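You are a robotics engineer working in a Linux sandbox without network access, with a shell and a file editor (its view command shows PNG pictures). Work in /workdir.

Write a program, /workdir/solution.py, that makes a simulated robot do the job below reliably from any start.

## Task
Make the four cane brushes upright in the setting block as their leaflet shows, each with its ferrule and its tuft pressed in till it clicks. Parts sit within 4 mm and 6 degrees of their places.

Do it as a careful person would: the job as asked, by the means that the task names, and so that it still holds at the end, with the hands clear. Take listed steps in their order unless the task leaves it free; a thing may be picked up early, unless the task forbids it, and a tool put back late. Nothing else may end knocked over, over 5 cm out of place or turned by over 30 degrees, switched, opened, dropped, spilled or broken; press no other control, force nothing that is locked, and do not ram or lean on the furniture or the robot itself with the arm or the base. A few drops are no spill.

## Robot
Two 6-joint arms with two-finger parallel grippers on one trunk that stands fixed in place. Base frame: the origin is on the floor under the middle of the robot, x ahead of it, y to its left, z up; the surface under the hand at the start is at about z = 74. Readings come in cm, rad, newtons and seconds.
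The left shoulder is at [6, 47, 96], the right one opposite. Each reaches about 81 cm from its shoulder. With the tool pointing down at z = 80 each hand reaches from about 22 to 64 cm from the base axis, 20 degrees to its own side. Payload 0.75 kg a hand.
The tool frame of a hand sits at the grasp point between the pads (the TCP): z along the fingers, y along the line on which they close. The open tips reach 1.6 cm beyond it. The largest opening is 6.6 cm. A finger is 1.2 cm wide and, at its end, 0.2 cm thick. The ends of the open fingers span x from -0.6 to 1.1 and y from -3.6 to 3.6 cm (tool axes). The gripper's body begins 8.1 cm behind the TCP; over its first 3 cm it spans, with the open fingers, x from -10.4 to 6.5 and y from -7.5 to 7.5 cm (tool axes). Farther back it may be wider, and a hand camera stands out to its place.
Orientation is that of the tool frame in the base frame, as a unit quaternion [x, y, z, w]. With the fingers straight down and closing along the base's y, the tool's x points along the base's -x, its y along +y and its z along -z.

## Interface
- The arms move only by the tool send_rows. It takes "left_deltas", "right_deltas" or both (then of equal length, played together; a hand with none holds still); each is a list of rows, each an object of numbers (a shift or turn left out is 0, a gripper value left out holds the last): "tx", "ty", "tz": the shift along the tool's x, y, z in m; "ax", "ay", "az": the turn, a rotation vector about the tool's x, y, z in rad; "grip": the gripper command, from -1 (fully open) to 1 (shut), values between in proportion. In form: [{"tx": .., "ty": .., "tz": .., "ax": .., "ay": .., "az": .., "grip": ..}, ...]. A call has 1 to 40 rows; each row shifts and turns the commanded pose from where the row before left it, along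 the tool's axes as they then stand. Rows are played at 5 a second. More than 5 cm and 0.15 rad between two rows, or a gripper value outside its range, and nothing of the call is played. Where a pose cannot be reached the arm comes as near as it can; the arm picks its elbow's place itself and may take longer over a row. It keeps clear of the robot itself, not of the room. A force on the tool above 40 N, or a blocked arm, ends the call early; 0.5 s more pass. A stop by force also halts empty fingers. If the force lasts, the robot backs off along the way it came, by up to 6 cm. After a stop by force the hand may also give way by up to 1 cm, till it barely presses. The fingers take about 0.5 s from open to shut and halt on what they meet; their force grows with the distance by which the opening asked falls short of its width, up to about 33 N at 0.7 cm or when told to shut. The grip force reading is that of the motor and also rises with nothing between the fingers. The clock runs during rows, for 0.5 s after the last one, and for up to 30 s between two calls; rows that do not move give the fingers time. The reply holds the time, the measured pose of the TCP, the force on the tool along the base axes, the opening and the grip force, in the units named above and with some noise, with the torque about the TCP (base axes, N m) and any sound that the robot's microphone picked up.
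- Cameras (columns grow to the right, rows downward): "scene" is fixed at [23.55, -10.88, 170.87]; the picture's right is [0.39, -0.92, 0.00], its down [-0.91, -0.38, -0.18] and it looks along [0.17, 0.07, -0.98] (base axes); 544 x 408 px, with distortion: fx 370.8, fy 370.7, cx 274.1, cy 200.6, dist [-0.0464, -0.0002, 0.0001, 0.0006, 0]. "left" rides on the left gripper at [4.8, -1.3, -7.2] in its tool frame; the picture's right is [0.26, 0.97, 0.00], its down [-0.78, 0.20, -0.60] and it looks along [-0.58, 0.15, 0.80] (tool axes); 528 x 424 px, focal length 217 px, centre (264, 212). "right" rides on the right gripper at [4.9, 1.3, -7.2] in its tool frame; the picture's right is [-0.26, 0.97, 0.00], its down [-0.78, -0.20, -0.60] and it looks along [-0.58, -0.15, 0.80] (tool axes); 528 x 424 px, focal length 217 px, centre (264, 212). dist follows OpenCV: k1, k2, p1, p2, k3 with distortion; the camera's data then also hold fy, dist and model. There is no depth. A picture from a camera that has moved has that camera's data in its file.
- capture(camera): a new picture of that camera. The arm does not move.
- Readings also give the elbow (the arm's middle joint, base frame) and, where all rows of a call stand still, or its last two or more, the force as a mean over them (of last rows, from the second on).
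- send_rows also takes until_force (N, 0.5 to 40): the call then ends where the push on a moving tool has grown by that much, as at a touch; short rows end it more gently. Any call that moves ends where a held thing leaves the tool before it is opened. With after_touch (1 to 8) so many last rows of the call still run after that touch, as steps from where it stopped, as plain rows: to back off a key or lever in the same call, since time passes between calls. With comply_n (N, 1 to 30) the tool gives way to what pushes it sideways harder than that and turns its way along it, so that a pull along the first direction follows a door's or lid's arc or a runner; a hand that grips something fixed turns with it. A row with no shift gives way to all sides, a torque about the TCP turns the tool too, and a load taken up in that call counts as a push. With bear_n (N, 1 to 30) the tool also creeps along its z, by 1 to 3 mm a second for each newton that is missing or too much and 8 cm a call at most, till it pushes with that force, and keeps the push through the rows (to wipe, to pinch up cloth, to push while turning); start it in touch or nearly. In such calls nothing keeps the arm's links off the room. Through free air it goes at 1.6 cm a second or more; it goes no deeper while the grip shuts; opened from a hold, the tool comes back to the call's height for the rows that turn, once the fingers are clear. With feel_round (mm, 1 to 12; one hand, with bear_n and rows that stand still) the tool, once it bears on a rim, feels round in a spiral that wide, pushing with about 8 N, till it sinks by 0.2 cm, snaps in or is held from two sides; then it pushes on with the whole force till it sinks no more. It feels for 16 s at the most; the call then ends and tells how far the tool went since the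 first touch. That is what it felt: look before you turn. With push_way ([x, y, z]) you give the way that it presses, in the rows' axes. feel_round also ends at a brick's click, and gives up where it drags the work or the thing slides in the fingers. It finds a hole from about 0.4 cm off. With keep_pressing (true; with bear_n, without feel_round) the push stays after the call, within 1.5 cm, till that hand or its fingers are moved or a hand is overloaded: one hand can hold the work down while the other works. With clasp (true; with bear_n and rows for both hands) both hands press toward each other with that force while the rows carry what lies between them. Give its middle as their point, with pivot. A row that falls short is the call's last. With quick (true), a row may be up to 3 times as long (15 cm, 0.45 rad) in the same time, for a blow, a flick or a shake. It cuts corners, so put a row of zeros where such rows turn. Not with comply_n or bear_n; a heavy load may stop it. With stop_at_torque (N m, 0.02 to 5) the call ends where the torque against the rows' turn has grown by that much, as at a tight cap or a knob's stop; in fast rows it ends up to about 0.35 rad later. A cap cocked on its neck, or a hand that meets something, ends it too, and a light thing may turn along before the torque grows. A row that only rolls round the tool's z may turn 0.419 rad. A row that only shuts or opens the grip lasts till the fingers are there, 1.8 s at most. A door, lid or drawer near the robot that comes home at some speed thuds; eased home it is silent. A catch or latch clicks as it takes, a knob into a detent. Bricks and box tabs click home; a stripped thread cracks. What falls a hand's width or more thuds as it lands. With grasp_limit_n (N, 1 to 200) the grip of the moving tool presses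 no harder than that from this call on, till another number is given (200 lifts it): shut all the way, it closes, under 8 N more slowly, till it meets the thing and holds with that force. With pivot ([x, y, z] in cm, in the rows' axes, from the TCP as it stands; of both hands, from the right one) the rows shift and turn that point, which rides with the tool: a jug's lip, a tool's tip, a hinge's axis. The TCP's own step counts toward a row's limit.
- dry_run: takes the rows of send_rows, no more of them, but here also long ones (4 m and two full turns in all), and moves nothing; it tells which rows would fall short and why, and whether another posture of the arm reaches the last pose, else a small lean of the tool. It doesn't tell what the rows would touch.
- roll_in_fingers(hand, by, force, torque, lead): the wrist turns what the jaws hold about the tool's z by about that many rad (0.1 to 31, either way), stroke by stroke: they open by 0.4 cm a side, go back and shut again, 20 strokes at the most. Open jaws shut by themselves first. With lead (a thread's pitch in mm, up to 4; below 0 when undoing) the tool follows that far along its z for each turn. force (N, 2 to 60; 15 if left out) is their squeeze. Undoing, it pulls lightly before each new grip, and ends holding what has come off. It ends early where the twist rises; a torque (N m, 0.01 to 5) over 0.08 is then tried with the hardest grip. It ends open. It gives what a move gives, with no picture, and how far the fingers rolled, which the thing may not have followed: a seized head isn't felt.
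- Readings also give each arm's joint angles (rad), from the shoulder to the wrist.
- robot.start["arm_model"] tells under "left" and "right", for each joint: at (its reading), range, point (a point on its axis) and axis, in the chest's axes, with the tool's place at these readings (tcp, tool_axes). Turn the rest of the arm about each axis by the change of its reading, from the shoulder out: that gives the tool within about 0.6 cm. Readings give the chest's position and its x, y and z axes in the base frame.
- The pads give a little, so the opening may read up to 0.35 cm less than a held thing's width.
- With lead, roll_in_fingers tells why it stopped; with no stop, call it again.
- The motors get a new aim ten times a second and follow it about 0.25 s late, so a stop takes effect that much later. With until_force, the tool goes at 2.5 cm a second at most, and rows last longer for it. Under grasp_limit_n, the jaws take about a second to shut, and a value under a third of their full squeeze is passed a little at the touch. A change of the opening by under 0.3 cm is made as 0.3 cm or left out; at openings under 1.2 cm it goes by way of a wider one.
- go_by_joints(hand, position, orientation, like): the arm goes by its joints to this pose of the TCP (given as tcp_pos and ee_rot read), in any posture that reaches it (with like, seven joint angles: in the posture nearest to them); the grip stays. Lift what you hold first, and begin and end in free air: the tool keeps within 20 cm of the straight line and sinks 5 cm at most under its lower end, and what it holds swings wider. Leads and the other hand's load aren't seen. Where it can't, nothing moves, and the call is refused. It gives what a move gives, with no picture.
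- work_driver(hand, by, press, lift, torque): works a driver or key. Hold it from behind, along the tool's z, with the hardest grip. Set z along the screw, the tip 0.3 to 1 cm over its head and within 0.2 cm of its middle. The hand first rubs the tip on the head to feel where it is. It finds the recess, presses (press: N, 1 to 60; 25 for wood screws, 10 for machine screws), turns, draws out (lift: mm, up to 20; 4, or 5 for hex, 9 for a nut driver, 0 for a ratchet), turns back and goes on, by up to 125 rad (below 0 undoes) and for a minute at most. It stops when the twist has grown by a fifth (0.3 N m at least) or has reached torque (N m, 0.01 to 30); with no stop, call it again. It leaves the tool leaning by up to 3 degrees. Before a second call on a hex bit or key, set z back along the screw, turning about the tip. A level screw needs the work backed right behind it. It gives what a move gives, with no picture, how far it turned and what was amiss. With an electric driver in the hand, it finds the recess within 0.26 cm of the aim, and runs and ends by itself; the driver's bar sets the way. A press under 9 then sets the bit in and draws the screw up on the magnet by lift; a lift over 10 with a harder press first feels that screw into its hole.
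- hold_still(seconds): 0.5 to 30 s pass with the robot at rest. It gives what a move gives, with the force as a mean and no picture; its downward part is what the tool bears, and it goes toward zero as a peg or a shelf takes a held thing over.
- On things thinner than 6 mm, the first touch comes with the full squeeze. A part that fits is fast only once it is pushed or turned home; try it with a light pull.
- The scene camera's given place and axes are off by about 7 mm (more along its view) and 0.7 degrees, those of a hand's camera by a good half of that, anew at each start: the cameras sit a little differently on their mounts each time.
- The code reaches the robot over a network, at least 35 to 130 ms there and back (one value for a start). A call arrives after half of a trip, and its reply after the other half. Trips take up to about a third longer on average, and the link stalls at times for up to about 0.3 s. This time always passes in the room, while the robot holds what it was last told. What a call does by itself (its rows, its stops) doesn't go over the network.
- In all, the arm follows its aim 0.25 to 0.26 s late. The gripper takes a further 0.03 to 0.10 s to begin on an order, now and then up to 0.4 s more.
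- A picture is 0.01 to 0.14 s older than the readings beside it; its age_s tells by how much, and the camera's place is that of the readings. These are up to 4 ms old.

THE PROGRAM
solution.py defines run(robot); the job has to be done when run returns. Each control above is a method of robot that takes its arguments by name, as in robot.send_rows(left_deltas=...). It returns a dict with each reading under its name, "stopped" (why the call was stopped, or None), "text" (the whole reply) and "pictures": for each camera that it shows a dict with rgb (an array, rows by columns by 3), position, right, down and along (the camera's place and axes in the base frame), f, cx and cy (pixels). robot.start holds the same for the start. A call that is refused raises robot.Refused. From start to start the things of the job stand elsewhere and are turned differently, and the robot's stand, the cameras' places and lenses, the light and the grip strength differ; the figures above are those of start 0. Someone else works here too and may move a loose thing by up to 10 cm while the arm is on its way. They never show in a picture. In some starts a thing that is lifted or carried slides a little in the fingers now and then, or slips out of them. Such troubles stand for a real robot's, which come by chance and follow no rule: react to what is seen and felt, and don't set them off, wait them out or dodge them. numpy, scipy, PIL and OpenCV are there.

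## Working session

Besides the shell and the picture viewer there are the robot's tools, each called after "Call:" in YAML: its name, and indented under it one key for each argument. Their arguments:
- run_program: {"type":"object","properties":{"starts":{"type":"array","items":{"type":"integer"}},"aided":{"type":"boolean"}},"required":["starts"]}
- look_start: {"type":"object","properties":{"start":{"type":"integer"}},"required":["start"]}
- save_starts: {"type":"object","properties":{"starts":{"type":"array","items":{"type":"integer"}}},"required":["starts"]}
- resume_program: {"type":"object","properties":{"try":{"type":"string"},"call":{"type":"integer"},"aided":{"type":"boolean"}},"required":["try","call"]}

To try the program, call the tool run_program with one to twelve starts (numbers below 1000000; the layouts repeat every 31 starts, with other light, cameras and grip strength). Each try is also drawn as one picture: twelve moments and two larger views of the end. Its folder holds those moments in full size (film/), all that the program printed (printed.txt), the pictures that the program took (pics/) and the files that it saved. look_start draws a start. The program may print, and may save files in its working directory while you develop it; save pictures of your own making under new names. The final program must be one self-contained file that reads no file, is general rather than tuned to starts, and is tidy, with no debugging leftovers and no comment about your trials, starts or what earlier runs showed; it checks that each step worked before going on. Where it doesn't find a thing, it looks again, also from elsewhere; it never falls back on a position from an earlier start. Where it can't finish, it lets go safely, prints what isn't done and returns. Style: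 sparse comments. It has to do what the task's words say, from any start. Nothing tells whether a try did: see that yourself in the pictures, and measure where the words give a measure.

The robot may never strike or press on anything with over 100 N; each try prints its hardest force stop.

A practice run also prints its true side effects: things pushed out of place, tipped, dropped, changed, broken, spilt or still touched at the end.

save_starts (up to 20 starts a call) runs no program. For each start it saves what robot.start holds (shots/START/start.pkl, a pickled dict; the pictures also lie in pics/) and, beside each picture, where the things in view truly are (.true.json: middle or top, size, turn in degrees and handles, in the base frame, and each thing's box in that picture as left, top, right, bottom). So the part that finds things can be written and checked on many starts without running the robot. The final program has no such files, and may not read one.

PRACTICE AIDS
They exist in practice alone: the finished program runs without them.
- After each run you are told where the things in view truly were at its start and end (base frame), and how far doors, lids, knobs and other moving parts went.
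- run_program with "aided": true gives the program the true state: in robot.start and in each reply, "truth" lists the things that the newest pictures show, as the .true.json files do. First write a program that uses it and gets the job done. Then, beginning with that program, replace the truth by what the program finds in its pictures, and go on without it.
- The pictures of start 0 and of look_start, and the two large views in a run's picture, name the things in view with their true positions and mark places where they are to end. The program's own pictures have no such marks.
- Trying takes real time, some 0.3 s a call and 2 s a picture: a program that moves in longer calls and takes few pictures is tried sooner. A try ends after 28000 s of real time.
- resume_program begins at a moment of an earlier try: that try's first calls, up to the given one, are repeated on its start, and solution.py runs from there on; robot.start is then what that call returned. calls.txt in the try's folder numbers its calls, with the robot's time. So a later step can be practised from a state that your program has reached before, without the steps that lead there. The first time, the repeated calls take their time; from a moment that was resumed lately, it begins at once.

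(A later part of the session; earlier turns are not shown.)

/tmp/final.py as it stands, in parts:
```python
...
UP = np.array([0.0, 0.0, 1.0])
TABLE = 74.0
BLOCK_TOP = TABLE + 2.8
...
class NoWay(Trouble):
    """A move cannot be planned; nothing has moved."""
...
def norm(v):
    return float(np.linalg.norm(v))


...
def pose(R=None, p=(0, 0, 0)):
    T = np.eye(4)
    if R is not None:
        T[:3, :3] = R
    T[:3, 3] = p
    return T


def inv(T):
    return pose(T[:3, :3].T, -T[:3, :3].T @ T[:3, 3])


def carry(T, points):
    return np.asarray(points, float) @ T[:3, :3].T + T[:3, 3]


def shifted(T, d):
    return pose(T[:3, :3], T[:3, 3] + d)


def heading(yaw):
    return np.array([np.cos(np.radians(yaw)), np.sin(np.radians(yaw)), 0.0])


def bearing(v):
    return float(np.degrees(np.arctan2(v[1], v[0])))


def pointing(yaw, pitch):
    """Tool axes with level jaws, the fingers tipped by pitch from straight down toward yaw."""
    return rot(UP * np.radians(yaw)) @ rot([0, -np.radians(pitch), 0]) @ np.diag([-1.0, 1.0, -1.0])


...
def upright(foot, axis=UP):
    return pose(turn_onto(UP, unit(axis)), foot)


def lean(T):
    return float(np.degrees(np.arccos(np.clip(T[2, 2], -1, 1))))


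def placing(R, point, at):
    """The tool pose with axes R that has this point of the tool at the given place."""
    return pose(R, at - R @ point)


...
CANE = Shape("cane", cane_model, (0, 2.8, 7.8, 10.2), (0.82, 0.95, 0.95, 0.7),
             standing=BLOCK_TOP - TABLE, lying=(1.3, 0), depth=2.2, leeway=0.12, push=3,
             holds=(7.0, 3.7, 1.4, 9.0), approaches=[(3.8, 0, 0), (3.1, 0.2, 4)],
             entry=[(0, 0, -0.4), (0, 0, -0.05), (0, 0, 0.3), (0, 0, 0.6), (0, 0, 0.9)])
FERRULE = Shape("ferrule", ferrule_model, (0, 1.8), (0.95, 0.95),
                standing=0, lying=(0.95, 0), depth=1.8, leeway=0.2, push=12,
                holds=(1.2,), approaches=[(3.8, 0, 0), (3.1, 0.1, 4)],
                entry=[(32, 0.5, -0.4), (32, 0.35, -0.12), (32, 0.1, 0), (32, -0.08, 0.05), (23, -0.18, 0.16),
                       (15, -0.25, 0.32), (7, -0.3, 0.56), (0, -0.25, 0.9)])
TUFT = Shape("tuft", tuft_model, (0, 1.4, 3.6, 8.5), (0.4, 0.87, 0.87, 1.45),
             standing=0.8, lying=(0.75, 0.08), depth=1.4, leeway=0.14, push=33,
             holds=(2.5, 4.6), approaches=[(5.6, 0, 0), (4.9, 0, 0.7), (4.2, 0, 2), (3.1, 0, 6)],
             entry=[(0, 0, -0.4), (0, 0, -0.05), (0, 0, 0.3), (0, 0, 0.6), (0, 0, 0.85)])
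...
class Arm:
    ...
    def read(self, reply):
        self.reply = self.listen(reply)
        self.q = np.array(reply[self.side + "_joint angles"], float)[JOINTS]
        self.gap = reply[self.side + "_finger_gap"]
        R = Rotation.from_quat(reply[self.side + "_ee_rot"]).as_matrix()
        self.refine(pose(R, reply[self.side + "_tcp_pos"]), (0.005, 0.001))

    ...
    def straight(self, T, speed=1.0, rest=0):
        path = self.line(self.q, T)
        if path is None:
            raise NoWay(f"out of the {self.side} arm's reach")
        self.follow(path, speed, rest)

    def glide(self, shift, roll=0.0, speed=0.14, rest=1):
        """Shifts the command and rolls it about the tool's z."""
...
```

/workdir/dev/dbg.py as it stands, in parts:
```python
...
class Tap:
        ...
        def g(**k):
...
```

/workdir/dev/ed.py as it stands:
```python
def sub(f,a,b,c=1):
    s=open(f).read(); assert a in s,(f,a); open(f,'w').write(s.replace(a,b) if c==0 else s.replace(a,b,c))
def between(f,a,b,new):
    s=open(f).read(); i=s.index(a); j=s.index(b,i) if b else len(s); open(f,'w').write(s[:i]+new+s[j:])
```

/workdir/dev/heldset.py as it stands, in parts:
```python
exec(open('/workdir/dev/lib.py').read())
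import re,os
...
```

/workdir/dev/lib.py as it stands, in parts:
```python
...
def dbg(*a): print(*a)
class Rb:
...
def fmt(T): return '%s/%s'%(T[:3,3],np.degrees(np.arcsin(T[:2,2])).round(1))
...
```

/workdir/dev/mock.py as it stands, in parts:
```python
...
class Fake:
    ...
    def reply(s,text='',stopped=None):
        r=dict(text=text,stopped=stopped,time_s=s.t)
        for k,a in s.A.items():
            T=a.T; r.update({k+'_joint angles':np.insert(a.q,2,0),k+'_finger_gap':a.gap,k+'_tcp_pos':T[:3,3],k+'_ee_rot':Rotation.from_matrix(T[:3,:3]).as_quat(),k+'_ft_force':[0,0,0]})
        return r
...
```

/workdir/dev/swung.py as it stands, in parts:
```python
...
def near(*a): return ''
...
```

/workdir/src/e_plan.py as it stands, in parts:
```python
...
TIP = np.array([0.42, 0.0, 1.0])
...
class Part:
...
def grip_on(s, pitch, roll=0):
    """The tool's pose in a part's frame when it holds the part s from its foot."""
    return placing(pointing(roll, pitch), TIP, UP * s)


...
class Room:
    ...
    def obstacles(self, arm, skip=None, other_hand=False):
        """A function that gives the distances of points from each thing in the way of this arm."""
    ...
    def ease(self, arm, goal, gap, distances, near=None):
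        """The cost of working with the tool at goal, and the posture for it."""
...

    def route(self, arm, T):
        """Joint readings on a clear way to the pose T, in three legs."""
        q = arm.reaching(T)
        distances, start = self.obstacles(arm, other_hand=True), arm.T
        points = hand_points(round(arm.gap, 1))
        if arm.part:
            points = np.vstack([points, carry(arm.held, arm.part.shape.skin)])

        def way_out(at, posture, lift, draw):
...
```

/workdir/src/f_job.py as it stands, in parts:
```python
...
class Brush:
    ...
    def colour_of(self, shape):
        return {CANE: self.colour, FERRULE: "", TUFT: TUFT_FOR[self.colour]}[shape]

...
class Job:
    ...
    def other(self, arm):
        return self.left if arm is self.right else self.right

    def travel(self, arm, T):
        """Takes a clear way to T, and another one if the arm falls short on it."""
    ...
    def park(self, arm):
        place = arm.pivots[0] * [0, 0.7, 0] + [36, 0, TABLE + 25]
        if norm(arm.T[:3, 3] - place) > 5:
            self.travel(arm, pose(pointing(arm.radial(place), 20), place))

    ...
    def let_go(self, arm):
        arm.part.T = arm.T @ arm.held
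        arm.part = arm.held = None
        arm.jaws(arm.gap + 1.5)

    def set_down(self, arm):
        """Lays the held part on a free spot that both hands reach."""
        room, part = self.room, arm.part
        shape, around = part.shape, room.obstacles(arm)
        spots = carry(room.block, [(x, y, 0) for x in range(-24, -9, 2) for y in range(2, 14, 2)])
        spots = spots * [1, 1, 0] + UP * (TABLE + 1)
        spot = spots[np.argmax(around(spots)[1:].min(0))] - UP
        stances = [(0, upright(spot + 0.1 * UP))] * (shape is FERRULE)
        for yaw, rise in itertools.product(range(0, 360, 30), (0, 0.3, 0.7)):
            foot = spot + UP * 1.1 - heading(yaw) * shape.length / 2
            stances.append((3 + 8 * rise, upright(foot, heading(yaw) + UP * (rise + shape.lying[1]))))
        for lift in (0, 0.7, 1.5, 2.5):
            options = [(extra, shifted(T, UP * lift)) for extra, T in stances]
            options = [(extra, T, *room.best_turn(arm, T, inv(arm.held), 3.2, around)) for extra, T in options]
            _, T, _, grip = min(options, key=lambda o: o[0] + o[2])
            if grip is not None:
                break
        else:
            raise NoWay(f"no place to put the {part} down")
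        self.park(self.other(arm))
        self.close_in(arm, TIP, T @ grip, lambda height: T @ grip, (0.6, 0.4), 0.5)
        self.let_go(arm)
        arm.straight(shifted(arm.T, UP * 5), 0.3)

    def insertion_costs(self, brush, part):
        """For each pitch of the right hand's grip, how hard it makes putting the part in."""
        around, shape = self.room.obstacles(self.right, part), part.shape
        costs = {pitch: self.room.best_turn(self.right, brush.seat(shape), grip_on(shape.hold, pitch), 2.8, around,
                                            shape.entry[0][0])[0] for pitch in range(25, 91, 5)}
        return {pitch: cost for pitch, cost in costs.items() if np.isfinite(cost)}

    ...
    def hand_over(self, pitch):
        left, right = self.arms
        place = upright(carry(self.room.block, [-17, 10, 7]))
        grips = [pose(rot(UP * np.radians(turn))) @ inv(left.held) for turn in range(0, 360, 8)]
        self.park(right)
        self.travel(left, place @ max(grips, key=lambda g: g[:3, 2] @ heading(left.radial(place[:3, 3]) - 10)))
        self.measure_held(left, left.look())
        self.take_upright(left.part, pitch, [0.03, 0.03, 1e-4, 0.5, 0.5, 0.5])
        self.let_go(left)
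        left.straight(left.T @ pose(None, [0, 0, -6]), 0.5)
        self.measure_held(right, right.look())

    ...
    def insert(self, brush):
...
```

View /workdir/runs/036_start110/film.png

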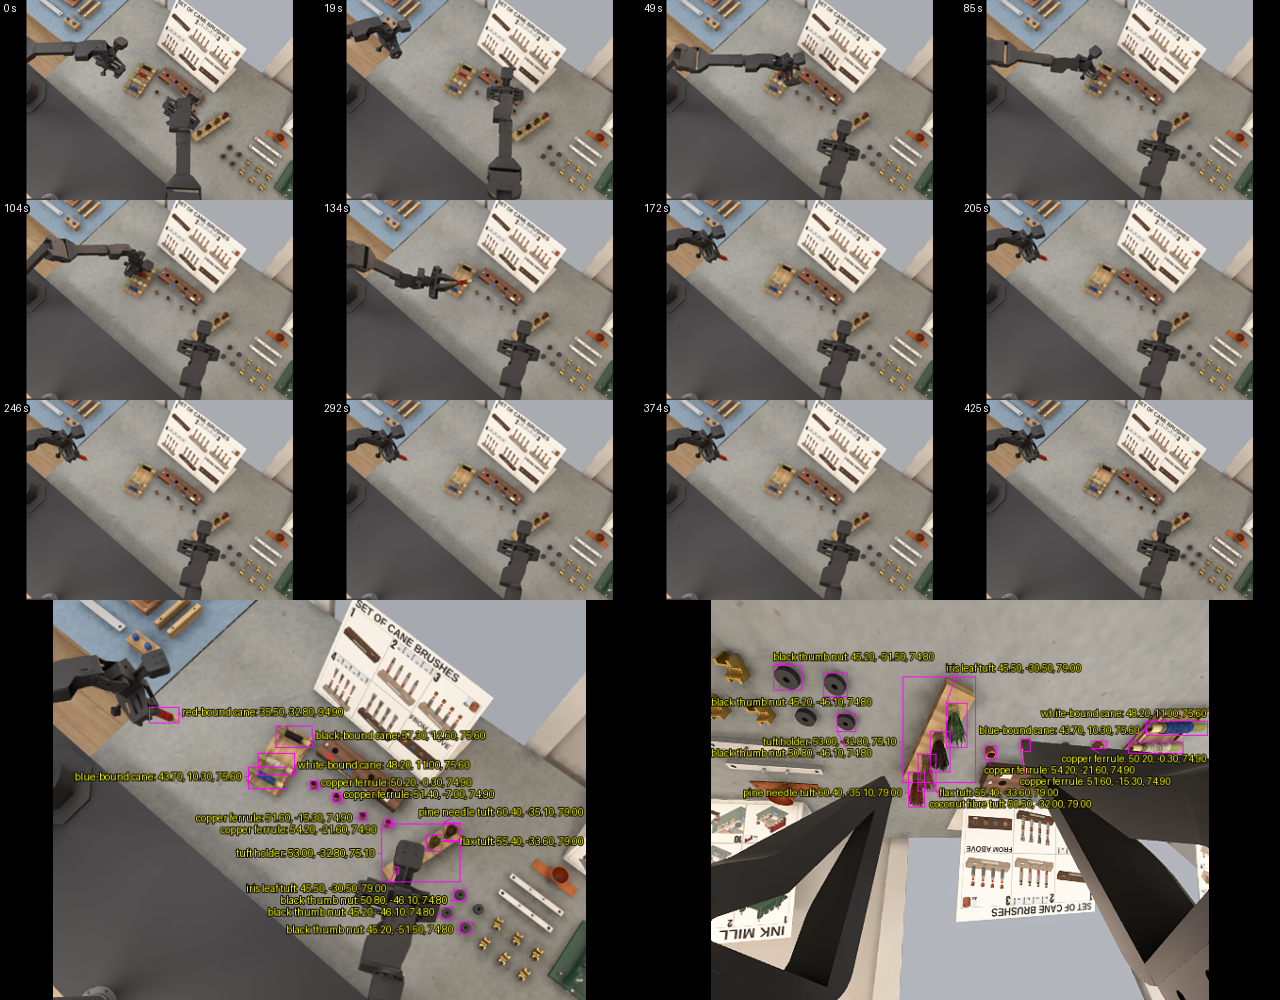

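```bash
cd /workdir && ls runs/036_start110 | grep -v '^v0' ; ls dev; grep -l REPLAY dev/*; sed -n '60,68p' runs/036_start110/calls.txt | cut -c1-140; cat dev/lib.py | head -30; python3 dev/show.py 036_start110 58 63 -s 2>&1 | tail -3
```

```text
calls.txt
dbg.pkl
dbg.txt
film
film.png
pics
printed.txt
solution.py
aided.py
base0.py
blk.py
blk2.py
bore.py
cal.pkl
cal.py
cal2.py
collect.py
conv007.py
core1.py
ctx.sh
dbg.py
det.py
drop.py
ed.py
exp1.py
exp2.py
exp3.py
feas.py
feas2.py
final.py
fing.py
fing2.py
geo.py
guard.py
h2.py
heldchk.py
heldset.py
heldstat.py
kin.py
lags.py
lay.py
leaf.py
leaf2.py
lib.py
mock.py
mont.py
mount.pkl
mount.py
multi.py
mv.py
offline.py
paint.py
prof.py
quant.py
reach.py
rect.py
show.py
sing.py
stat.py
swung.py
tuftcal.py
vis0.py
x1.py
x2.py
x3.py
x4.py
yawstat.py
dev/dbg.py
dev/exp2.py
dev/offline.py
dev/x3.py
60 117.0 s send_rows
61 118.6 s send_rows
62 119.4 s send_rows
63 119.4 s capture
64 120.8 s send_rows
65 121.8 s send_rows
66 124.0 s send_rows
67 127.2 s send_rows
68 128.1 s send_rows
import pickle,numpy as np,glob,json,time
exec(''.join(open(f).read() for f in sorted(glob.glob('/workdir/src/*.py'))))
np.set_printoptions(precision=2,suppress=True,linewidth=220)
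def dbg(*a): print(*a)
class Rb:
    def __init__(s,n=1): s.start=pickle.load(open('/workdir/shots/%d/start.pkl'%n,'rb'))
_D={}
def log(run):
    if run not in _D: _D[run]=pickle.load(open('/workdir/runs/%s/dbg.pkl'%run,'rb'))
    return _D[run]
def logged(run,i):
    v=log(run)['views'][i]; V=View(dict(v['pic'],rgb=cv2.imread('/workdir/runs/%s/v%04d.png'%(run,i))[...,::-1]),v['T'].copy(),v['grey']); V.id=i; V.info=v
    V.tool=v['T']@inv(v['mount']); V.hide_fingers(V.tool,v['gap']); return V
def fmt(T): return '%s/%s'%(T[:3,3],np.degrees(np.arcsin(T[:2,2])).round(1))
def draw(V,items,s=3,c=None,w=70,h=90):
    im=np.clip(255*(V.image[...,::-1]/255)**.8,0,255).astype(np.uint8); im=cv2.resize(im,None,fx=s,fy=s,interpolation=cv2.INTER_CUBIC)
    for uv,ws in items:
        for u,k in zip(uv,ws):
            if np.abs(u).max()<2000: cv2.circle(im,tuple(((u+.5)*s-.5).round().astype(int)),1,(0,255,0) if k>.4 else (0,0,255),-1)
    if c is not None:
        u=(V.project(c)*s).astype(int); im=np.pad(im,((h*s,h*s),(w*s,w*s),(0,0)))[u[1]:u[1]+2*h*s,u[0]:u[0]+2*w*s]
    im=im[::-1,::-1].copy(); cv2.putText(im,str(V.id),(3,14),0,0.5,(0,255,255),1); return im
def montage(ims,c):
    while len(ims)%c: ims.append(ims[0]*0)
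    cv2.imwrite('/workdir/v/m.png',np.vstack([np.hstack(ims[i:i+c]) for i in range(0,len(ims),c)]))
usage: show.py [-h] [-s S] [-c C] [-k K] [-n] [-g G] run [ids ...]
show.py: error: argument -s: expected one argument
```

```bash
cd /workdir && python3 dev/show.py 036_start110 58 63 -s 1.4 -c 2 2>&1 | tail -3; cat dev/swung.py | head -30; cat dev/drop.py; cat dev/guard.py; cat dev/x3.py | head
```

```text
exec(open('dev/lib.py').read()); cv2.setNumThreads(1)
def near(*a): return ''
def fmt(T): return '%s/%s'%(T[:3,3],np.degrees(np.arcsin(T[:3,2])).round(1))
class A: pass
for run,i,shape,col in [('034_start94',120,CANE,'red'),('034_start94',132,CANE,'red'),('032_start29',160,CANE,'blue'),('032_start29',187,CANE,'blue'),('032_start29',205,CANE,'blue')]:
    D=log(run); V=logged(run,i); fs=[f for f in D['fits'] if f['id']==i and f['k'][0]=='Turned']
    tool=fs[0]['VT']@inv(V.info['mount']); V.T=fs[0]['VT']; a=A(); a.taken=inv(tool)@fs[0]['guess']; a.part=Part(shape,col,None); a.gap=1.7; a.T=tool; J=A(); J.left=a
    t=time.time()
    try: Job.measure_held(J,a,V)
    except Trouble as e: print(e, a.held[2,2])
    print(time.time()-t)
MAXTR=30
_rng=np.random.default_rng(); _dropped=set(); _S={'armed':None}
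_gb=Job.get_bearings
def _get(self):
    _gb(self); keep=sorted(_rng.choice(4,2,replace=False)); self.brushes=[self.brushes[i] for i in keep]
Job.get_bearings=_get
_fp=Job.fit_part
def _fit(self,brush,shape):
    _S['armed']='right' if shape is not CANE or _rng.random()<0.4 else 'left'; return _fp(self,brush,shape)
Job.fit_part=_fit
_tv=Job.travel
def _travel(self,arm,T):
    if arm.part and _S['armed']==arm.side and not arm.astray and not (self.left.part and self.right.part):
        _S['armed']=None; path=sum(self.room.route(arm,T),[]); n=max(2,int(len(path)*_rng.random()**1.5))
        arm.follow(path[1:n],0.7); dbg('PRACTICE release',arm.part,arm.T[:3,3]); arm.jaws(arm.gap+2.5); arm.play([],rest=4); arm.jaws(0)
        raise Trouble('released for practice')
    return _tv(self,arm,T)
Job.travel=_travel
MAXTR=14
def insert(self, brush):
    right, left, room = self.right, self.left, self.room
    part = right.part
    if part.shape is CANE: return _insert(self,brush)
    shape, mouth = part.shape, brush.mouth(part.shape)
    cost, grip = room.best_turn(right, upright(mouth - UP * shape.depth), inv(right.held), 2.8, room.obstacles(right))
    goal = upright(mouth) @ grip
    self.travel(right, shifted(goal, right.descent(goal, 1)[0] * HOVER))
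    left.jaws(0)
    self.travel(left, room.lookout(left, mouth + UP, bearing(goal[:3, 2]) - 90, (15, 18, 22, 26), (16, 24, 32)))
```

View /workdir/v/m.png

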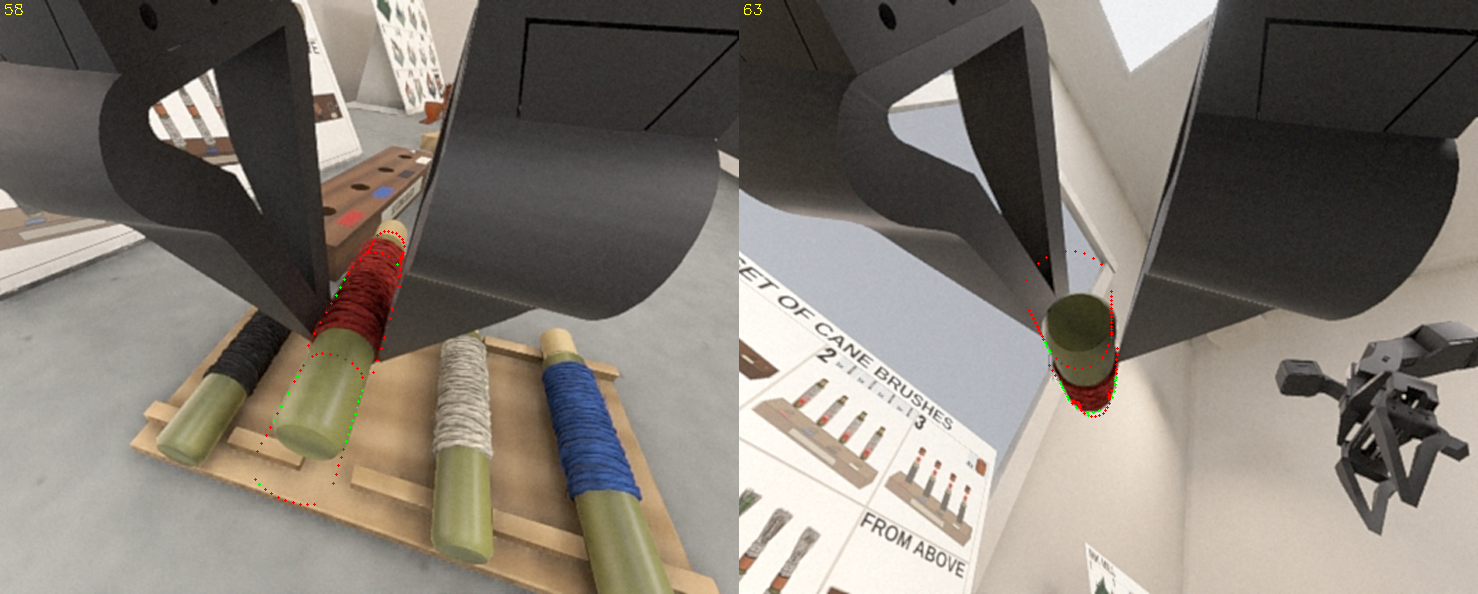

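```bash
cd /workdir && grep -B1 SWUNG runs/036_*/dbg.txt | cut -c1-190 | sed 's/runs.036_//' | head -20; python3 dev/stat.py 036 2>&1 | cut -c1-220 | tail -30; sed -n 1,40p dev/exp2.py | grep -n REPLAY
```

```text
start110/dbg.txt- 119.4 #63   held red cane 0 0.09 [0.16 0.78] [3.82 0.04 0.07] s 3.53 [44.27  2.   84.34]/[-1.2 -0.5 88.7] None
start110/dbg.txt: 119.4 #63   SWUNG 0.26 [0.2  0.92] [-1.31  2.01  0.87 -0.27  0.42 -1.66] [42.27  4.79 85.66]/[ 32.1 -49.7  21.6]
start104: c+ cp c+ c+ f+ f+ f+ f+ t+ t+ t+ t+
start105: c+ c+ cp c+ f+ f+ f+ f+ t+ t+ t+ t+
start106: c+ c+ cp c+ f+ f+ f+ f+ t+ t+ t+ t+
start107: c+ c+ c+ c(thud', 'stop)!+ f+ f+ f+ f+ t+? t+ t+ t+
start108: c+ c+ c+ c+ f+ f+ f-+ f+ t+ t+ t+ t+
start109: c+ c+ c+ cp f+ f+ f+ f+ t+ t------+ t+ t-+
start110: c!!!!!! c!!!!!! c!!!!!! c!!!!!! c!!!!!! c!!!!!! c!!!!!! c!!!!!!
start111: c+ c+ c+ c+ f+ f+ f+ f+ t+ t+ t+ t+
start112: c+ c+ c+ c+ f+ f+ f+ f+ t+ t+ t+ t+
start113: cp cp c+ c+ f+ f+ f+ f+ t+ t+ tp t+
start114: c+ c+ c+ c+ f+ f+ f+ f+ t+ t+ t+ t+
start115: cp c+ c+ c+ f+ f+ f+ f+ t+ t+ t+ t+
cane presence [0.41 0.44 0.45 0.45 0.46] dz [-0.06 -0.06  0.05  0.05  0.05  0.08]
ferrule presence [0.55 0.65 0.68 0.7  0.7 ] dz [-0.17 -0.1   0.02  0.03  0.03  0.04]
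tuft presence [0.56 0.6  0.61 0.62 0.62] dz [-0.21 -0.19  0.1   0.11  0.16  0.49]
{'redcane': [0.62, 0.67, 0.69], 'bluecane': [0.66, 0.67, 0.68], 'blackcane': [0.54, 0.59, 0.59], 'whitecane': [0.61, 0.62, 0.63], 'ferrule': [0.56, 0.62, 0.62], 'iristuft': [0.59, 0.61, 0.62], 'coconuttuft': [0.49, 0.57,
check [0.2  0.21 0.28 0.3  0.38 0.6 ]
1:REPLAY=('007_start1',92)
```

```bash
cd /workdir && cat > /tmp/e7.py <<'EOF'
import sys; sys.path.insert(0,'/workdir/dev')
from ed import *
f='/workdir/src/f_job.py'
between(f,'    def set_down(self, arm):','    def insertion_costs(','''    def set_down(self, arm):
        """Lays the held part on a free spot; if it is held aslant, the table turns it level as the hand sinks."""
        part = arm.part
        self.park(self.other(arm))
        for goal in self.room.resting_places(arm)[:8]:
            with contextlib.suppress(NoWay):
                self.travel(arm, shifted(goal, UP * 8))
                arm.straight(shifted(goal, UP * 6), 0.3, rest=1)
                break
        else:
            raise NoWay(f"no place to put the {part} down")
        free = arm.trail
        dbg('SETDOWN', part, fmt(goal), fmt(goal @ arm.held))
        with contextlib.suppress(Trouble):
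            for _ in range(12):
                height = arm.T[2, 3] - goal[2, 3]
                dbg('  lower %.2f lag %.2f' % (height, arm.trail - free), arm.reply[arm.side + '_ft_force'], near(part.shape.name, part.middle))
                if height < 0.15 or arm.trail - free > 1:
                    break
                arm.glide(-UP * min(0.7 * height + 0.1, 1.5))
        self.let_go(arm)
        part.T = min(part.shape.stances, key=lambda T: norm(T[:3, 2] - part.T[:3, 2]))
        part.T = shifted(part.T, (carry(arm.T, TIP) - part.middle) * [1, 1, 0])
        self.room.stale = True
        arm.straight(shifted(arm.T, UP * 5), 0.3)

''')
sub(f,'''        left, right = self.arms
        while not right.part:
''','''        left, right = self.arms
        for arm in self.arms:
            if arm.part and (arm.part.shape, arm.part.colour) != (shape, brush.colour_of(shape)):
                self.set_down(arm)
        while not right.part:
''')
f='/workdir/src/e_plan.py'
sub(f,'''    def route(self, arm, T):''','''    def resting_places(self, arm):
        """Tool poses in which the held part can be left where both hands reach it, the gentlest first."""
        shape, distances = arm.part.shape, self.obstacles(arm)
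        skin, middle = carry(arm.held, shape.skin), carry(arm.held, UP * shape.length / 2)
        spots = carry(self.block, [(x, y, TABLE + 1 - BLOCK_TOP) for x in range(-24, -9, 2) for y in range(2, 14, 2)])
        spot, options = spots[np.argmax(distances(spots)[1:].min(0))], []
        for yaw, pitch in itertools.product(range(0, 360, 15), range(-60, 81, 5)):
            T = placing(pointing(yaw, pitch), middle, spot)
            slant, sink = abs(90 - lean(T @ arm.held)), carry(T, TIP)[2] - TABLE - 1.15
            if shape is FERRULE or slant > 45:
                sink = min(sink, carry(T, skin)[:, 2].min() - TABLE - 0.1)
            extra = (3 + slant / 8) * (slant < 86) if shape is FERRULE else (slant / 15) ** 2
            extra += (1.5 / max(distances(carry(T, skin) * [1, 1, 0] + UP * spot[2])[1:].min(), 0.3)) ** 2
            for drop in (0, 1, 2.5):
                goal = shifted(T, UP * (drop - sink))
                options.append((extra + 10 * drop + self.ease(arm, goal, 3.2, distances)[0], goal))
        return [goal for cost, goal in sorted(options, key=lambda o: o[0]) if np.isfinite(cost)]

    def route(self, arm, T):''')
EOF
python3 /tmp/e7.py; cat > dev/lay2.py <<'EOF'
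exec(open('dev/lib.py').read()); cv2.setNumThreads(1)
J=Job(Rb(17)); R=J.room; R.block=pose(None,[60.7,-8,BLOCK_TOP]); R.leaflet=pose(None,[68,-8,74.5])
R.parts=[Part(FERRULE,'',upright([x,y,74])) for x,y in [(43,0),(48,-6),(50,-1),(42,-9)]]+[Part(CANE,'red',upright(np.array([x,y,75.5])+5.1*heading(126),-heading(126))) for x,y in [(38.3,9.7),(42,12.3),(49.5,17.6)]]
for arm,shape,s,ps in [(J.left,CANE,3.7,range(-180,180,30)),(J.right,CANE,7,range(-180,180,45)),(J.right,TUFT,2.5,(0,30,55,90,135,180)),(J.right,FERRULE,1.2,(0,30,55,90))]:
    for p in ps:
        arm.part=Part(shape,'red' if shape is CANE else 'flax',None); arm.held=inv(grip_on(s,p)); t=time.time(); g=R.resting_places(arm); t=time.time()-t
        G=g[0]; P=G@arm.held
        print(arm.side,shape.name,p,len(g),'tip',carry(G,TIP),'pitch %.0f yaw %.0f slant %.0f'%(180-lean(G),bearing(G[:3,2]),90-lean(P)),'%.1fs'%t)
    arm.part=None
EOF
python3 dev/lay2.py
```

```text
left cane -180 618 tip [35.71 -3.43 75.15] pitch 55 yaw -30 slant -35 1.9s
left cane -150 711 tip [35.38 -4.   75.15] pitch 40 yaw -0 slant -20 2.3s
left cane -120 809 tip [35.3  -4.   75.15] pitch 30 yaw -0 slant 0 2.3s
left cane -90 851 tip [36.7  -2.61 75.15] pitch 5 yaw -90 slant 5 1.9s
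left cane -60 752 tip [36.7  -5.39 75.15] pitch 25 yaw -90 slant 5 2.2s
left cane -30 732 tip [38.09 -4.   75.15] pitch 55 yaw 0 slant 5 1.9s
left cane 0 690 tip [37.81 -4.3  75.15] pitch 55 yaw -15 slant 35 2.1s
left cane 30 749 tip [38.02 -4.   75.15] pitch 40 yaw -0 slant 20 2.4s
left cane 60 745 tip [38.1  -4.   75.15] pitch 30 yaw -0 slant 0 1.9s
left cane 90 798 tip [36.7  -2.61 75.15] pitch 5 yaw -90 slant 5 1.9s
left cane 120 772 tip [36.7  -2.61 75.15] pitch 25 yaw -90 slant -5 2.1s
left cane 150 718 tip [35.31 -4.   75.15] pitch 55 yaw 0 slant -5 2.0s
right cane -180 1219 tip [38.2  -3.6  75.15] pitch 55 yaw 15 slant -35 3.3s
right cane -135 1279 tip [38.57 -4.   75.15] pitch 35 yaw -0 slant -10 3.0s
right cane -90 1380 tip [36.7  -5.9  75.15] pitch 0 yaw 0 slant 0 2.6s
right cane -45 1294 tip [36.22 -5.81 75.15] pitch 55 yaw 75 slant -10 3.1s
right cane 0 1174 tip [36.3  -5.5  75.15] pitch 55 yaw 75 slant 35 3.1s
right cane 45 1311 tip [34.83 -4.   75.15] pitch 35 yaw -0 slant 10 3.3s
right cane 90 1360 tip [36.7  -2.1  75.15] pitch 0 yaw 0 slant 0 3.1s
right cane 135 1271 tip [36.7  -2.11 75.15] pitch 50 yaw 90 slant 5 2.4s
right tuft 0 1211 tip [38.08 -3.63 75.15] pitch 55 yaw 15 slant 35 2.8s
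right tuft 30 1239 tip [38.34 -4.   75.15] pitch 40 yaw -0 slant 20 2.3s
right tuft 55 1253 tip [38.45 -4.   75.15] pitch 35 yaw -0 slant 0 3.1s
right tuft 90 1354 tip [36.7  -5.75 75.15] pitch 0 yaw 0 slant 0 5.2s
right tuft 135 1295 tip [36.25 -5.66 75.15] pitch 55 yaw 75 slant 10 2.3s
right tuft 180 1187 tip [36.33 -5.38 75.15] pitch 55 yaw 75 slant -35 2.4s
right ferrule 0 1202 tip [36.7 -4.  75.3] pitch 0 yaw 0 slant 90 2.4s
right ferrule 30 1203 tip [36.7 -4.  75.3] pitch 30 yaw 15 slant 90 2.3s
right ferrule 55 1192 tip [36.7 -4.  75.3] pitch 55 yaw 30 slant 90 2.4s
right ferrule 90 1208 tip [36.85 -3.74 75.15] pitch 0 yaw 0 slant 0 2.4s
```

```bash
cd /workdir && grep -v TEXT runs/036_start109/dbg.txt | awk '/===== tuft/{n++} n==2' | grep -E "=====|ENTRY|socket|beside|CHECK|place|PRESSED|held|take" | cut -c1-200 | head -75
```

```text
1102.7 #714 ===== tuft white
1114.0 #720 take right coconut tuft 2.2 (55, 24, 5.6, array([ 0.49,  0.5 ,  2.54,  0.04, -0.85,  0.03]))
1139.2 #736   held coconut tuft 0 0.60 [0.57 0.92] [ 2.37 -0.01  2.48] s 2.44 [ 40.58 -31.3   79.14]/[ 0.5 -0.4 89.4] None
1139.2 #736 place 1.2928125482030908 87.53495379495126 [ 0.24  0.93  0.98  1.02  1.18 -1.68]
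1165.6 #747   held coconut tuft 0 0.62 [0.41 0.92] [ 2.39 -0.03  2.49] s 2.47 [ 61.61 -19.19  89.79]/[-0.8  0.1 89.2] None
1165.6 #747   socket 0.64 [-0.01 -0.11  0.02] ERR own 
1170.7 #751   held coconut tuft 0 0.66 [0.47 0.92] [ 2.39 -0.02  2.5 ] s 2.47 [ 60.95 -18.45  87.44]/[ 0.1  0.4 89.6] None
1170.7 #751   socket 0.52 [-0.02 -0.1   0.03] ERR own 
1170.7 #752   beside 0.51 0.56 n 36 slide -0.11 range 10.19 [ 0.02 -0.01 -0.12] ERR two 
1174.5 #755   held coconut tuft 1 0.68 [0.56 0.92] [ 2.39 -0.02  2.49] s 2.47 [ 60.55 -18.08  86.  ]/[ 0.   0.6 89.4] None
1174.5 #755   socket 0.52 [-0.04 -0.04  0.01] ERR own 
1174.5 #756   beside 0.53 0.50 n 39 slide -0.18 range 10.12 [ 0.   -0.   -0.25] ERR two 
1183.8 #762   held coconut tuft 2 0.68 [0.47 0.92] [ 2.39 -0.02  2.49] s 2.47 [ 60.87 -18.34  86.86]/[ 0.4  0.5 89.3] None
1183.8 #762   socket 0.53 [-0.02  0.07 -0.08] ERR own 
1183.8 #763   beside 0.54 0.69 n 49 slide -0.13 range 10.17 [-0.04  0.01 -0.34] ERR two 
1187.7 #766   held coconut tuft 0 0.64 [0.56 0.89] [ 2.4  -0.02  2.5 ] s 2.48 [ 60.75 -17.92  85.63]/[ 0.1  0.6 89.3] None
1187.7 #766   socket 0.50 [-0.02  0.19 -0.1 ] ERR own 
1187.7 #767   beside 0.60 0.54 n 43 slide 0.12 range 10.42 [-0.06  0.03 -0.19] ERR two 
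1195.7 #774 ENTRY tuft 0 [0. 0. 0.] -5,1,13/31 0,9,42/59 3,15,72/89 9,22,96/114 P [0.15 0.32 0.09] D -0.09 15.1  None None
1201.0 #778   held coconut tuft 0 0.69 [0.46 0.89] [ 2.39 -0.02  2.51] s 2.48 [ 61.37 -19.22  89.82]/[-0.3 -0.  89.7] None
1201.0 #778   socket 0.59 [-0.08  0.   -0.01] ERR own 
1205.8 #782   held coconut tuft 0 0.74 [0.48 0.89] [ 2.39 -0.02  2.5 ] s 2.47 [ 60.9  -18.35  87.43]/[ 0.1  0.9 89.1] None
1205.8 #782   socket 0.51 [-0.   -0.1   0.04] ERR own 
1205.8 #783   beside 0.48 0.56 n 37 slide -0.12 range 10.18 [ 0.08 -0.03 -0.14] ERR two 
1209.7 #786   held coconut tuft 0 0.64 [0.58 0.92] [ 2.39 -0.02  2.49] s 2.47 [ 60.64 -18.24  85.51]/[ 0.2  1.  89. ] None
1209.7 #786   socket 0.53 [-0.04 -0.09  0.04] ERR own 
1209.7 #787   beside 0.52 0.57 n 46 slide -0.24 range 10.06 [-0.04  0.01 -0.24] ERR two 
1218.9 #793   held coconut tuft 0 0.70 [0.49 0.92] [ 2.39 -0.02  2.5 ] s 2.47 [ 60.95 -18.27  87.27]/[ 0.2  0.5 89.4] None
1218.9 #793   socket 0.48 [-0.01  0.02 -0.02] ERR own 
1218.9 #794   beside 0.54 0.62 n 39 slide -0.13 range 10.17 [-0.03  0.01 -0.24] ERR two 
1222.8 #797   held coconut tuft 0 0.64 [0.56 0.92] [ 2.39 -0.02  2.51] s 2.48 [ 60.71 -18.    85.68]/[ 0.1  0.5 89.5] None
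1222.8 #797   socket 0.53 [-0.03  0.23 -0.1 ] ERR own 
1222.8 #798   beside 0.54 0.63 n 51 slide 0.06 range 10.37 [-0.03  0.01 -0.31] ERR two 
1231.0 #805 ENTRY tuft 0 [0. 0. 0.] 9,6,7/0 6,17,41/33 10,23,71/63 19,28,96/88 P [0.27 0.34 0.08] D -0.08 14.5  None None
1236.3 #809   held coconut tuft 0 0.68 [0.42 0.92] [ 2.39 -0.02  2.5 ] s 2.47 [ 61.43 -19.28  89.84]/[-0.1  0.4 89.6] None
1236.3 #809   socket 0.61 [ 0.02 -0.01 -0.02] ERR own 
1241.3 #813   held coconut tuft 0 0.72 [0.48 0.92] [ 2.39 -0.02  2.49] s 2.47 [ 60.97 -18.56  87.19]/[-0.2  0.6 89.4] None
1241.3 #813   socket 0.49 [-0.05 -0.12  0.06] ERR own 
1241.3 #814   beside 0.52 0.51 n 33 slide -0.14 range 10.15 [ 0.  -0.  -0.1] ERR two 
1245.2 #817   held coconut tuft 1 0.66 [0.57 0.92] [ 2.38 -0.01  2.51] s 2.47 [ 60.63 -18.32  85.94]/[-0.3  0.3 89.5] None
1245.2 #817   socket 0.53 [-0.08 -0.02 -0.  ] ERR own 
1245.2 #818   beside 0.52 0.50 n 38 slide -0.09 range 10.22 [-0.02  0.01 -0.13] ERR two 
1254.6 #824   held coconut tuft 0 0.71 [0.47 0.92] [ 2.38 -0.02  2.5 ] s 2.47 [ 61.02 -18.49  87.36]/[-0.   0.5 89.5] None
1254.6 #824   socket 0.42 [-0.07  0.15 -0.08] ERR own 
1254.6 #825   beside 0.55 0.54 n 34 slide 0.11 range 10.41 [ 0.12 -0.04 -0.19] ERR two 
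1258.8 #828   held coconut tuft 0 0.60 [0.55 0.92] [ 2.39 -0.01  2.49] s 2.47 [ 60.48 -18.21  85.85]/[ 0.2  0.7 89.3] None
1258.8 #828   socket 0.57 [-0.04  0.3  -0.13] ERR own 
1258.8 #829   beside 0.55 0.49 n 39 slide 0.20 range 10.50 [ 0.08 -0.03 -0.23] ERR two 
1267.2 #836 ENTRY tuft 0 [-0.01 -0.14  0.  ] -13,-13,17/4 -9,-6,41/29 -1,0,71/57 0,9,97/83 P [ 0.22 -0.06  0.11] D -0.11 15.6  None None
1272.5 #840   held coconut tuft 0 0.70 [0.42 0.92] [ 2.39 -0.02  2.5 ] s 2.47 [ 61.53 -19.28  89.78]/[-0.3  0.2 89.7] None
1277.1 #844   held coconut tuft 2 0.68 [0.44 0.92] [ 2.39 -0.01  2.5 ] s 2.47 [ 60.94 -18.4   86.96]/[ 0.3  1.1 88.9] None
1277.1 #844   socket 0.45 [-0.09 -0.02  0.01] ERR own 
1277.1 #845   beside 0.49 0.73 n 49 slide -0.25 range 10.06 [-0.04  0.01 -0.26] ERR two 
1281.0 #848   held coconut tuft 1 0.67 [0.55 0.92] [ 2.39 -0.02  2.49] s 2.47 [ 60.88 -17.98  85.52]/[ 0.   0.8 89.2] None
1281.0 #848   socket 0.61 [-0.12  0.07 -0.01] ERR own 
1281.0 #849   beside 0.53 0.60 n 46 slide 0.01 range 10.31 [ 0.  -0.  -0.1] ERR two 
1290.1 #857 ENTRY tuft 0 [ 0.14 -0.01  0.  ] 7,3,0/26 13,8,35/60 17,19,64/89 23,23,91/116 P [0.43 0.28 0.04] D -0.04 14.9  None None
1295.5 #861   held coconut tuft 0 0.69 [0.43 0.92] [ 2.38 -0.02  2.5 ] s 2.47 [ 61.51 -19.03  89.58]/[-0.2  0.3 89.7] None
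1295.5 #861   socket 0.57 [-0.1  -0.07  0.01] ERR own 
1300.2 #865   held coconut tuft 0 0.71 [0.45 0.92] [ 2.39 -0.02  2.5 ] s 2.47 [ 60.93 -18.27  87.14]/[-0.   0.7 89.3] None
1300.2 #865   socket 0.48 [-0.11 -0.08  0.07] ERR own 
1300.2 #866   beside 0.48 0.46 n 31 slide -0.20 range 10.10 [-0.01  0.   -0.1 ] ERR two 
1303.6 #869   held coconut tuft 0 0.65 [0.52 0.92] [ 2.39 -0.02  2.49] s 2.47 [ 60.54 -18.01  85.95]/[ 0.  1. 89.] None
1303.6 #869   socket 0.47 [-0.15  0.04  0.06] ERR own 
1303.6 #870   beside 0.49 0.65 n 49 slide -0.20 range 10.09 [-0.09  0.03 -0.22] ERR two 
1312.9 #876   held coconut tuft 2 0.70 [0.49 0.92] [ 2.39 -0.02  2.5 ] s 2.47 [ 60.79 -18.05  86.84]/[ 0.2  0.5 89.4] None
1312.9 #876   socket 0.48 [-0.1   0.15 -0.07] ERR own 
1312.9 #877   beside 0.51 0.69 n 45 slide -0.07 range 10.23 [ 0.04 -0.01 -0.33] ERR two 
1317.2 #880   held coconut tuft 0 0.67 [0.56 0.92] [ 2.39 -0.02  2.51] s 2.47 [ 60.55 -17.8   85.89]/[-0.3  0.2 89.7] None
1317.2 #880   socket 0.48 [-0.13  0.17 -0.04] ERR own 
1317.2 #881   beside 0.50 0.47 n 36 slide 0.00 range 10.31 [ 0.06 -0.02 -0.23] ERR two 
1326.5 #887   held coconut tuft 0 0.69 [0.52 0.92] [ 2.39 -0.01  2.49] s 2.47 [ 60.55 -18.04  86.37]/[ 0.7  1.  88.8] None
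1326.5 #887   socket 0.49 [-0.13  0.2  -0.07] ERR own 
1326.5 #888   beside 0.49 0.55 n 39 slide -0.02 range 10.28 [-0.    0.   -0.28] ERR two 
1330.5 #891   held coconut tuft 0 0.68 [0.53 0.92] [ 2.4  -0.01  2.48] s 2.47 [ 60.66 -17.78  86.27]/[ 0.2  1.  89. ] None
```

```bash
cd /workdir && grep -v TEXT runs/036_start109/dbg.txt | grep -E "ENTRY tuft" | cut -c1-160; sed -n 1,30p dev/show.py; python3 dev/show.py 036_start109 766 767 -s 1.5 -c 2 -k 9 2>&1 | tail -3
```

```text
1072.7 #692 ENTRY tuft 0 [0. 0. 0.] 1,-2,7/24 0,2,13/30 1,1,0/17 2,3,6/24 D 0.78 3.1  None None
1195.7 #774 ENTRY tuft 0 [0. 0. 0.] -5,1,13/31 0,9,42/59 3,15,72/89 9,22,96/114 P [0.15 0.32 0.09] D -0.09 15.1  None None
1231.0 #805 ENTRY tuft 0 [0. 0. 0.] 9,6,7/0 6,17,41/33 10,23,71/63 19,28,96/88 P [0.27 0.34 0.08] D -0.08 14.5  None None
1267.2 #836 ENTRY tuft 0 [-0.01 -0.14  0.  ] -13,-13,17/4 -9,-6,41/29 -1,0,71/57 0,9,97/83 P [ 0.22 -0.06  0.11] D -0.11 15.6  None None
1290.1 #857 ENTRY tuft 0 [ 0.14 -0.01  0.  ] 7,3,0/26 13,8,35/60 17,19,64/89 23,23,91/116 P [0.43 0.28 0.04] D -0.04 14.9  None None
1339.1 #899 ENTRY tuft 0 [0.01 0.14 0.  ] -8,-6,7/-14 -2,4,43/21 4,17,73/50 4,22,97/74 P [0.16 0.54 0.1 ] D -0.10 14.2  None None
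1361.6 #919 ENTRY tuft 0 [-0.14  0.01  0.  ] -5,-5,18/5 0,0,51/38 2,5,81/68 6,18,104/91 P [-0.15  0.37  0.17] D -0.17 14.0  None None
1409.5 #960 ENTRY tuft 0 [0. 0. 0.] -3,-9,6/-3 -8,-7,4/-6 -13,-9,0/-11 -12,-7,5/-4 D 0.79 4.3  None None
1567.5 #1058 ENTRY tuft 0 [0. 0. 0.] 4,1,23/0 5,3,27/1 4,3,35/9 0,0,36/9 D 0.48 3.4  None None
1684.5 #1129 ENTRY tuft 0 [0. 0. 0.] 1,-2,13/-2 8,-6,38/21 12,-1,69/51 13,-1,93/75 P [0.3  0.1  0.04] D -0.04 13.2  None None
1704.7 #1148 ENTRY tuft 0 [0. 0. 0.] -3,-2,4/-10 0,0,7/-6 -5,-4,-12/-27 -2,-5,-6/-22 D 0.92 3.6  None None
import sys,pickle,cv2,numpy as np,argparse
a=argparse.ArgumentParser(); a.add_argument('run'); a.add_argument('ids',nargs='*',type=int); a.add_argument('-s',type=float,default=1); a.add_argument('-c',type=int,default=3); a.add_argument('-k',default=None); a.add_argument('-n',action='store_true'); a.add_argument('-g',type=float,default=0.8)
a=a.parse_args(); d='/workdir/runs/'+a.run; D=pickle.load(open(d+'/dbg.pkl','rb')); ims=[]
print(list(D['views'])) if not a.ids else None
for i in a.ids or list(D['views'])[:12]:
    im=cv2.imread(d+'/v%04d.png'%i); im=(255*(im/255.)**a.g).astype(np.uint8); s=a.s
    im=cv2.resize(im,None,fx=s,fy=s,interpolation=cv2.INTER_CUBIC if s>1 else cv2.INTER_AREA)
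    for f in {f.get('k',j):f for j,f in enumerate(D['fits']) if f['id']==i}.values():
        if f['id']==i and not a.n:
            for u,w in zip(f['uv'],f['w']):
                if np.abs(u).max()<2000: cv2.circle(im,tuple(((u+.5)*s-.5).round().astype(int)),1 if s>1.2 else 0,(0,255,0) if w>.4 else (0,0,255),-1)
    if D['views'].get(i,{}).get('side','scene')!='scene': im=im[::-1,::-1].copy()
    if a.k: k=[int(int(x)*s) for x in a.k.split(',')]; im=im[k[1]:k[3],k[0]:k[2]].copy()
    cv2.putText(im,str(i),(3,14),0,0.5,(0,255,255),1); ims.append(im)
h=max(i.shape[0] for i in ims); w=max(i.shape[1] for i in ims); c=min(a.c,len(ims)); M=np.zeros((-(-len(ims)//c)*h,c*w,3),np.uint8)
for k,im in enumerate(ims): M[k//c*h:k//c*h+im.shape[0],k%c*w:k%c*w+im.shape[1]]=im
cv2.imwrite('/workdir/v/m.png',M)
    if a.k: k=[int(int(x)*s) for x in a.k.split(',')]; im=im[k[1]:k[3],k[0]:k[2]].copy()
                                                             ~^^^
IndexError: list index out of range
```

View /workdir/v/m.png

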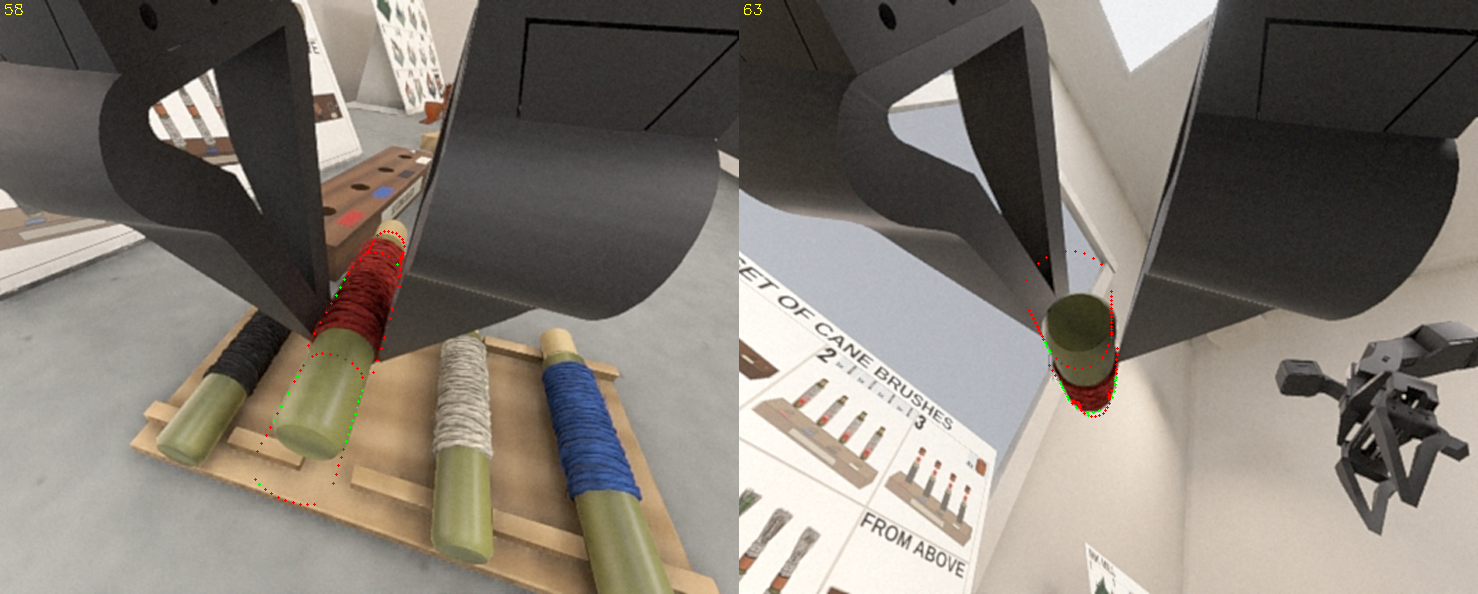

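```bash
cd /workdir && python3 dev/show.py 036_start109 766 767 797 798 -s 3 -c 4 -k 190,130,330,340 2>&1 | tail -3
```

```text
(no output)
```

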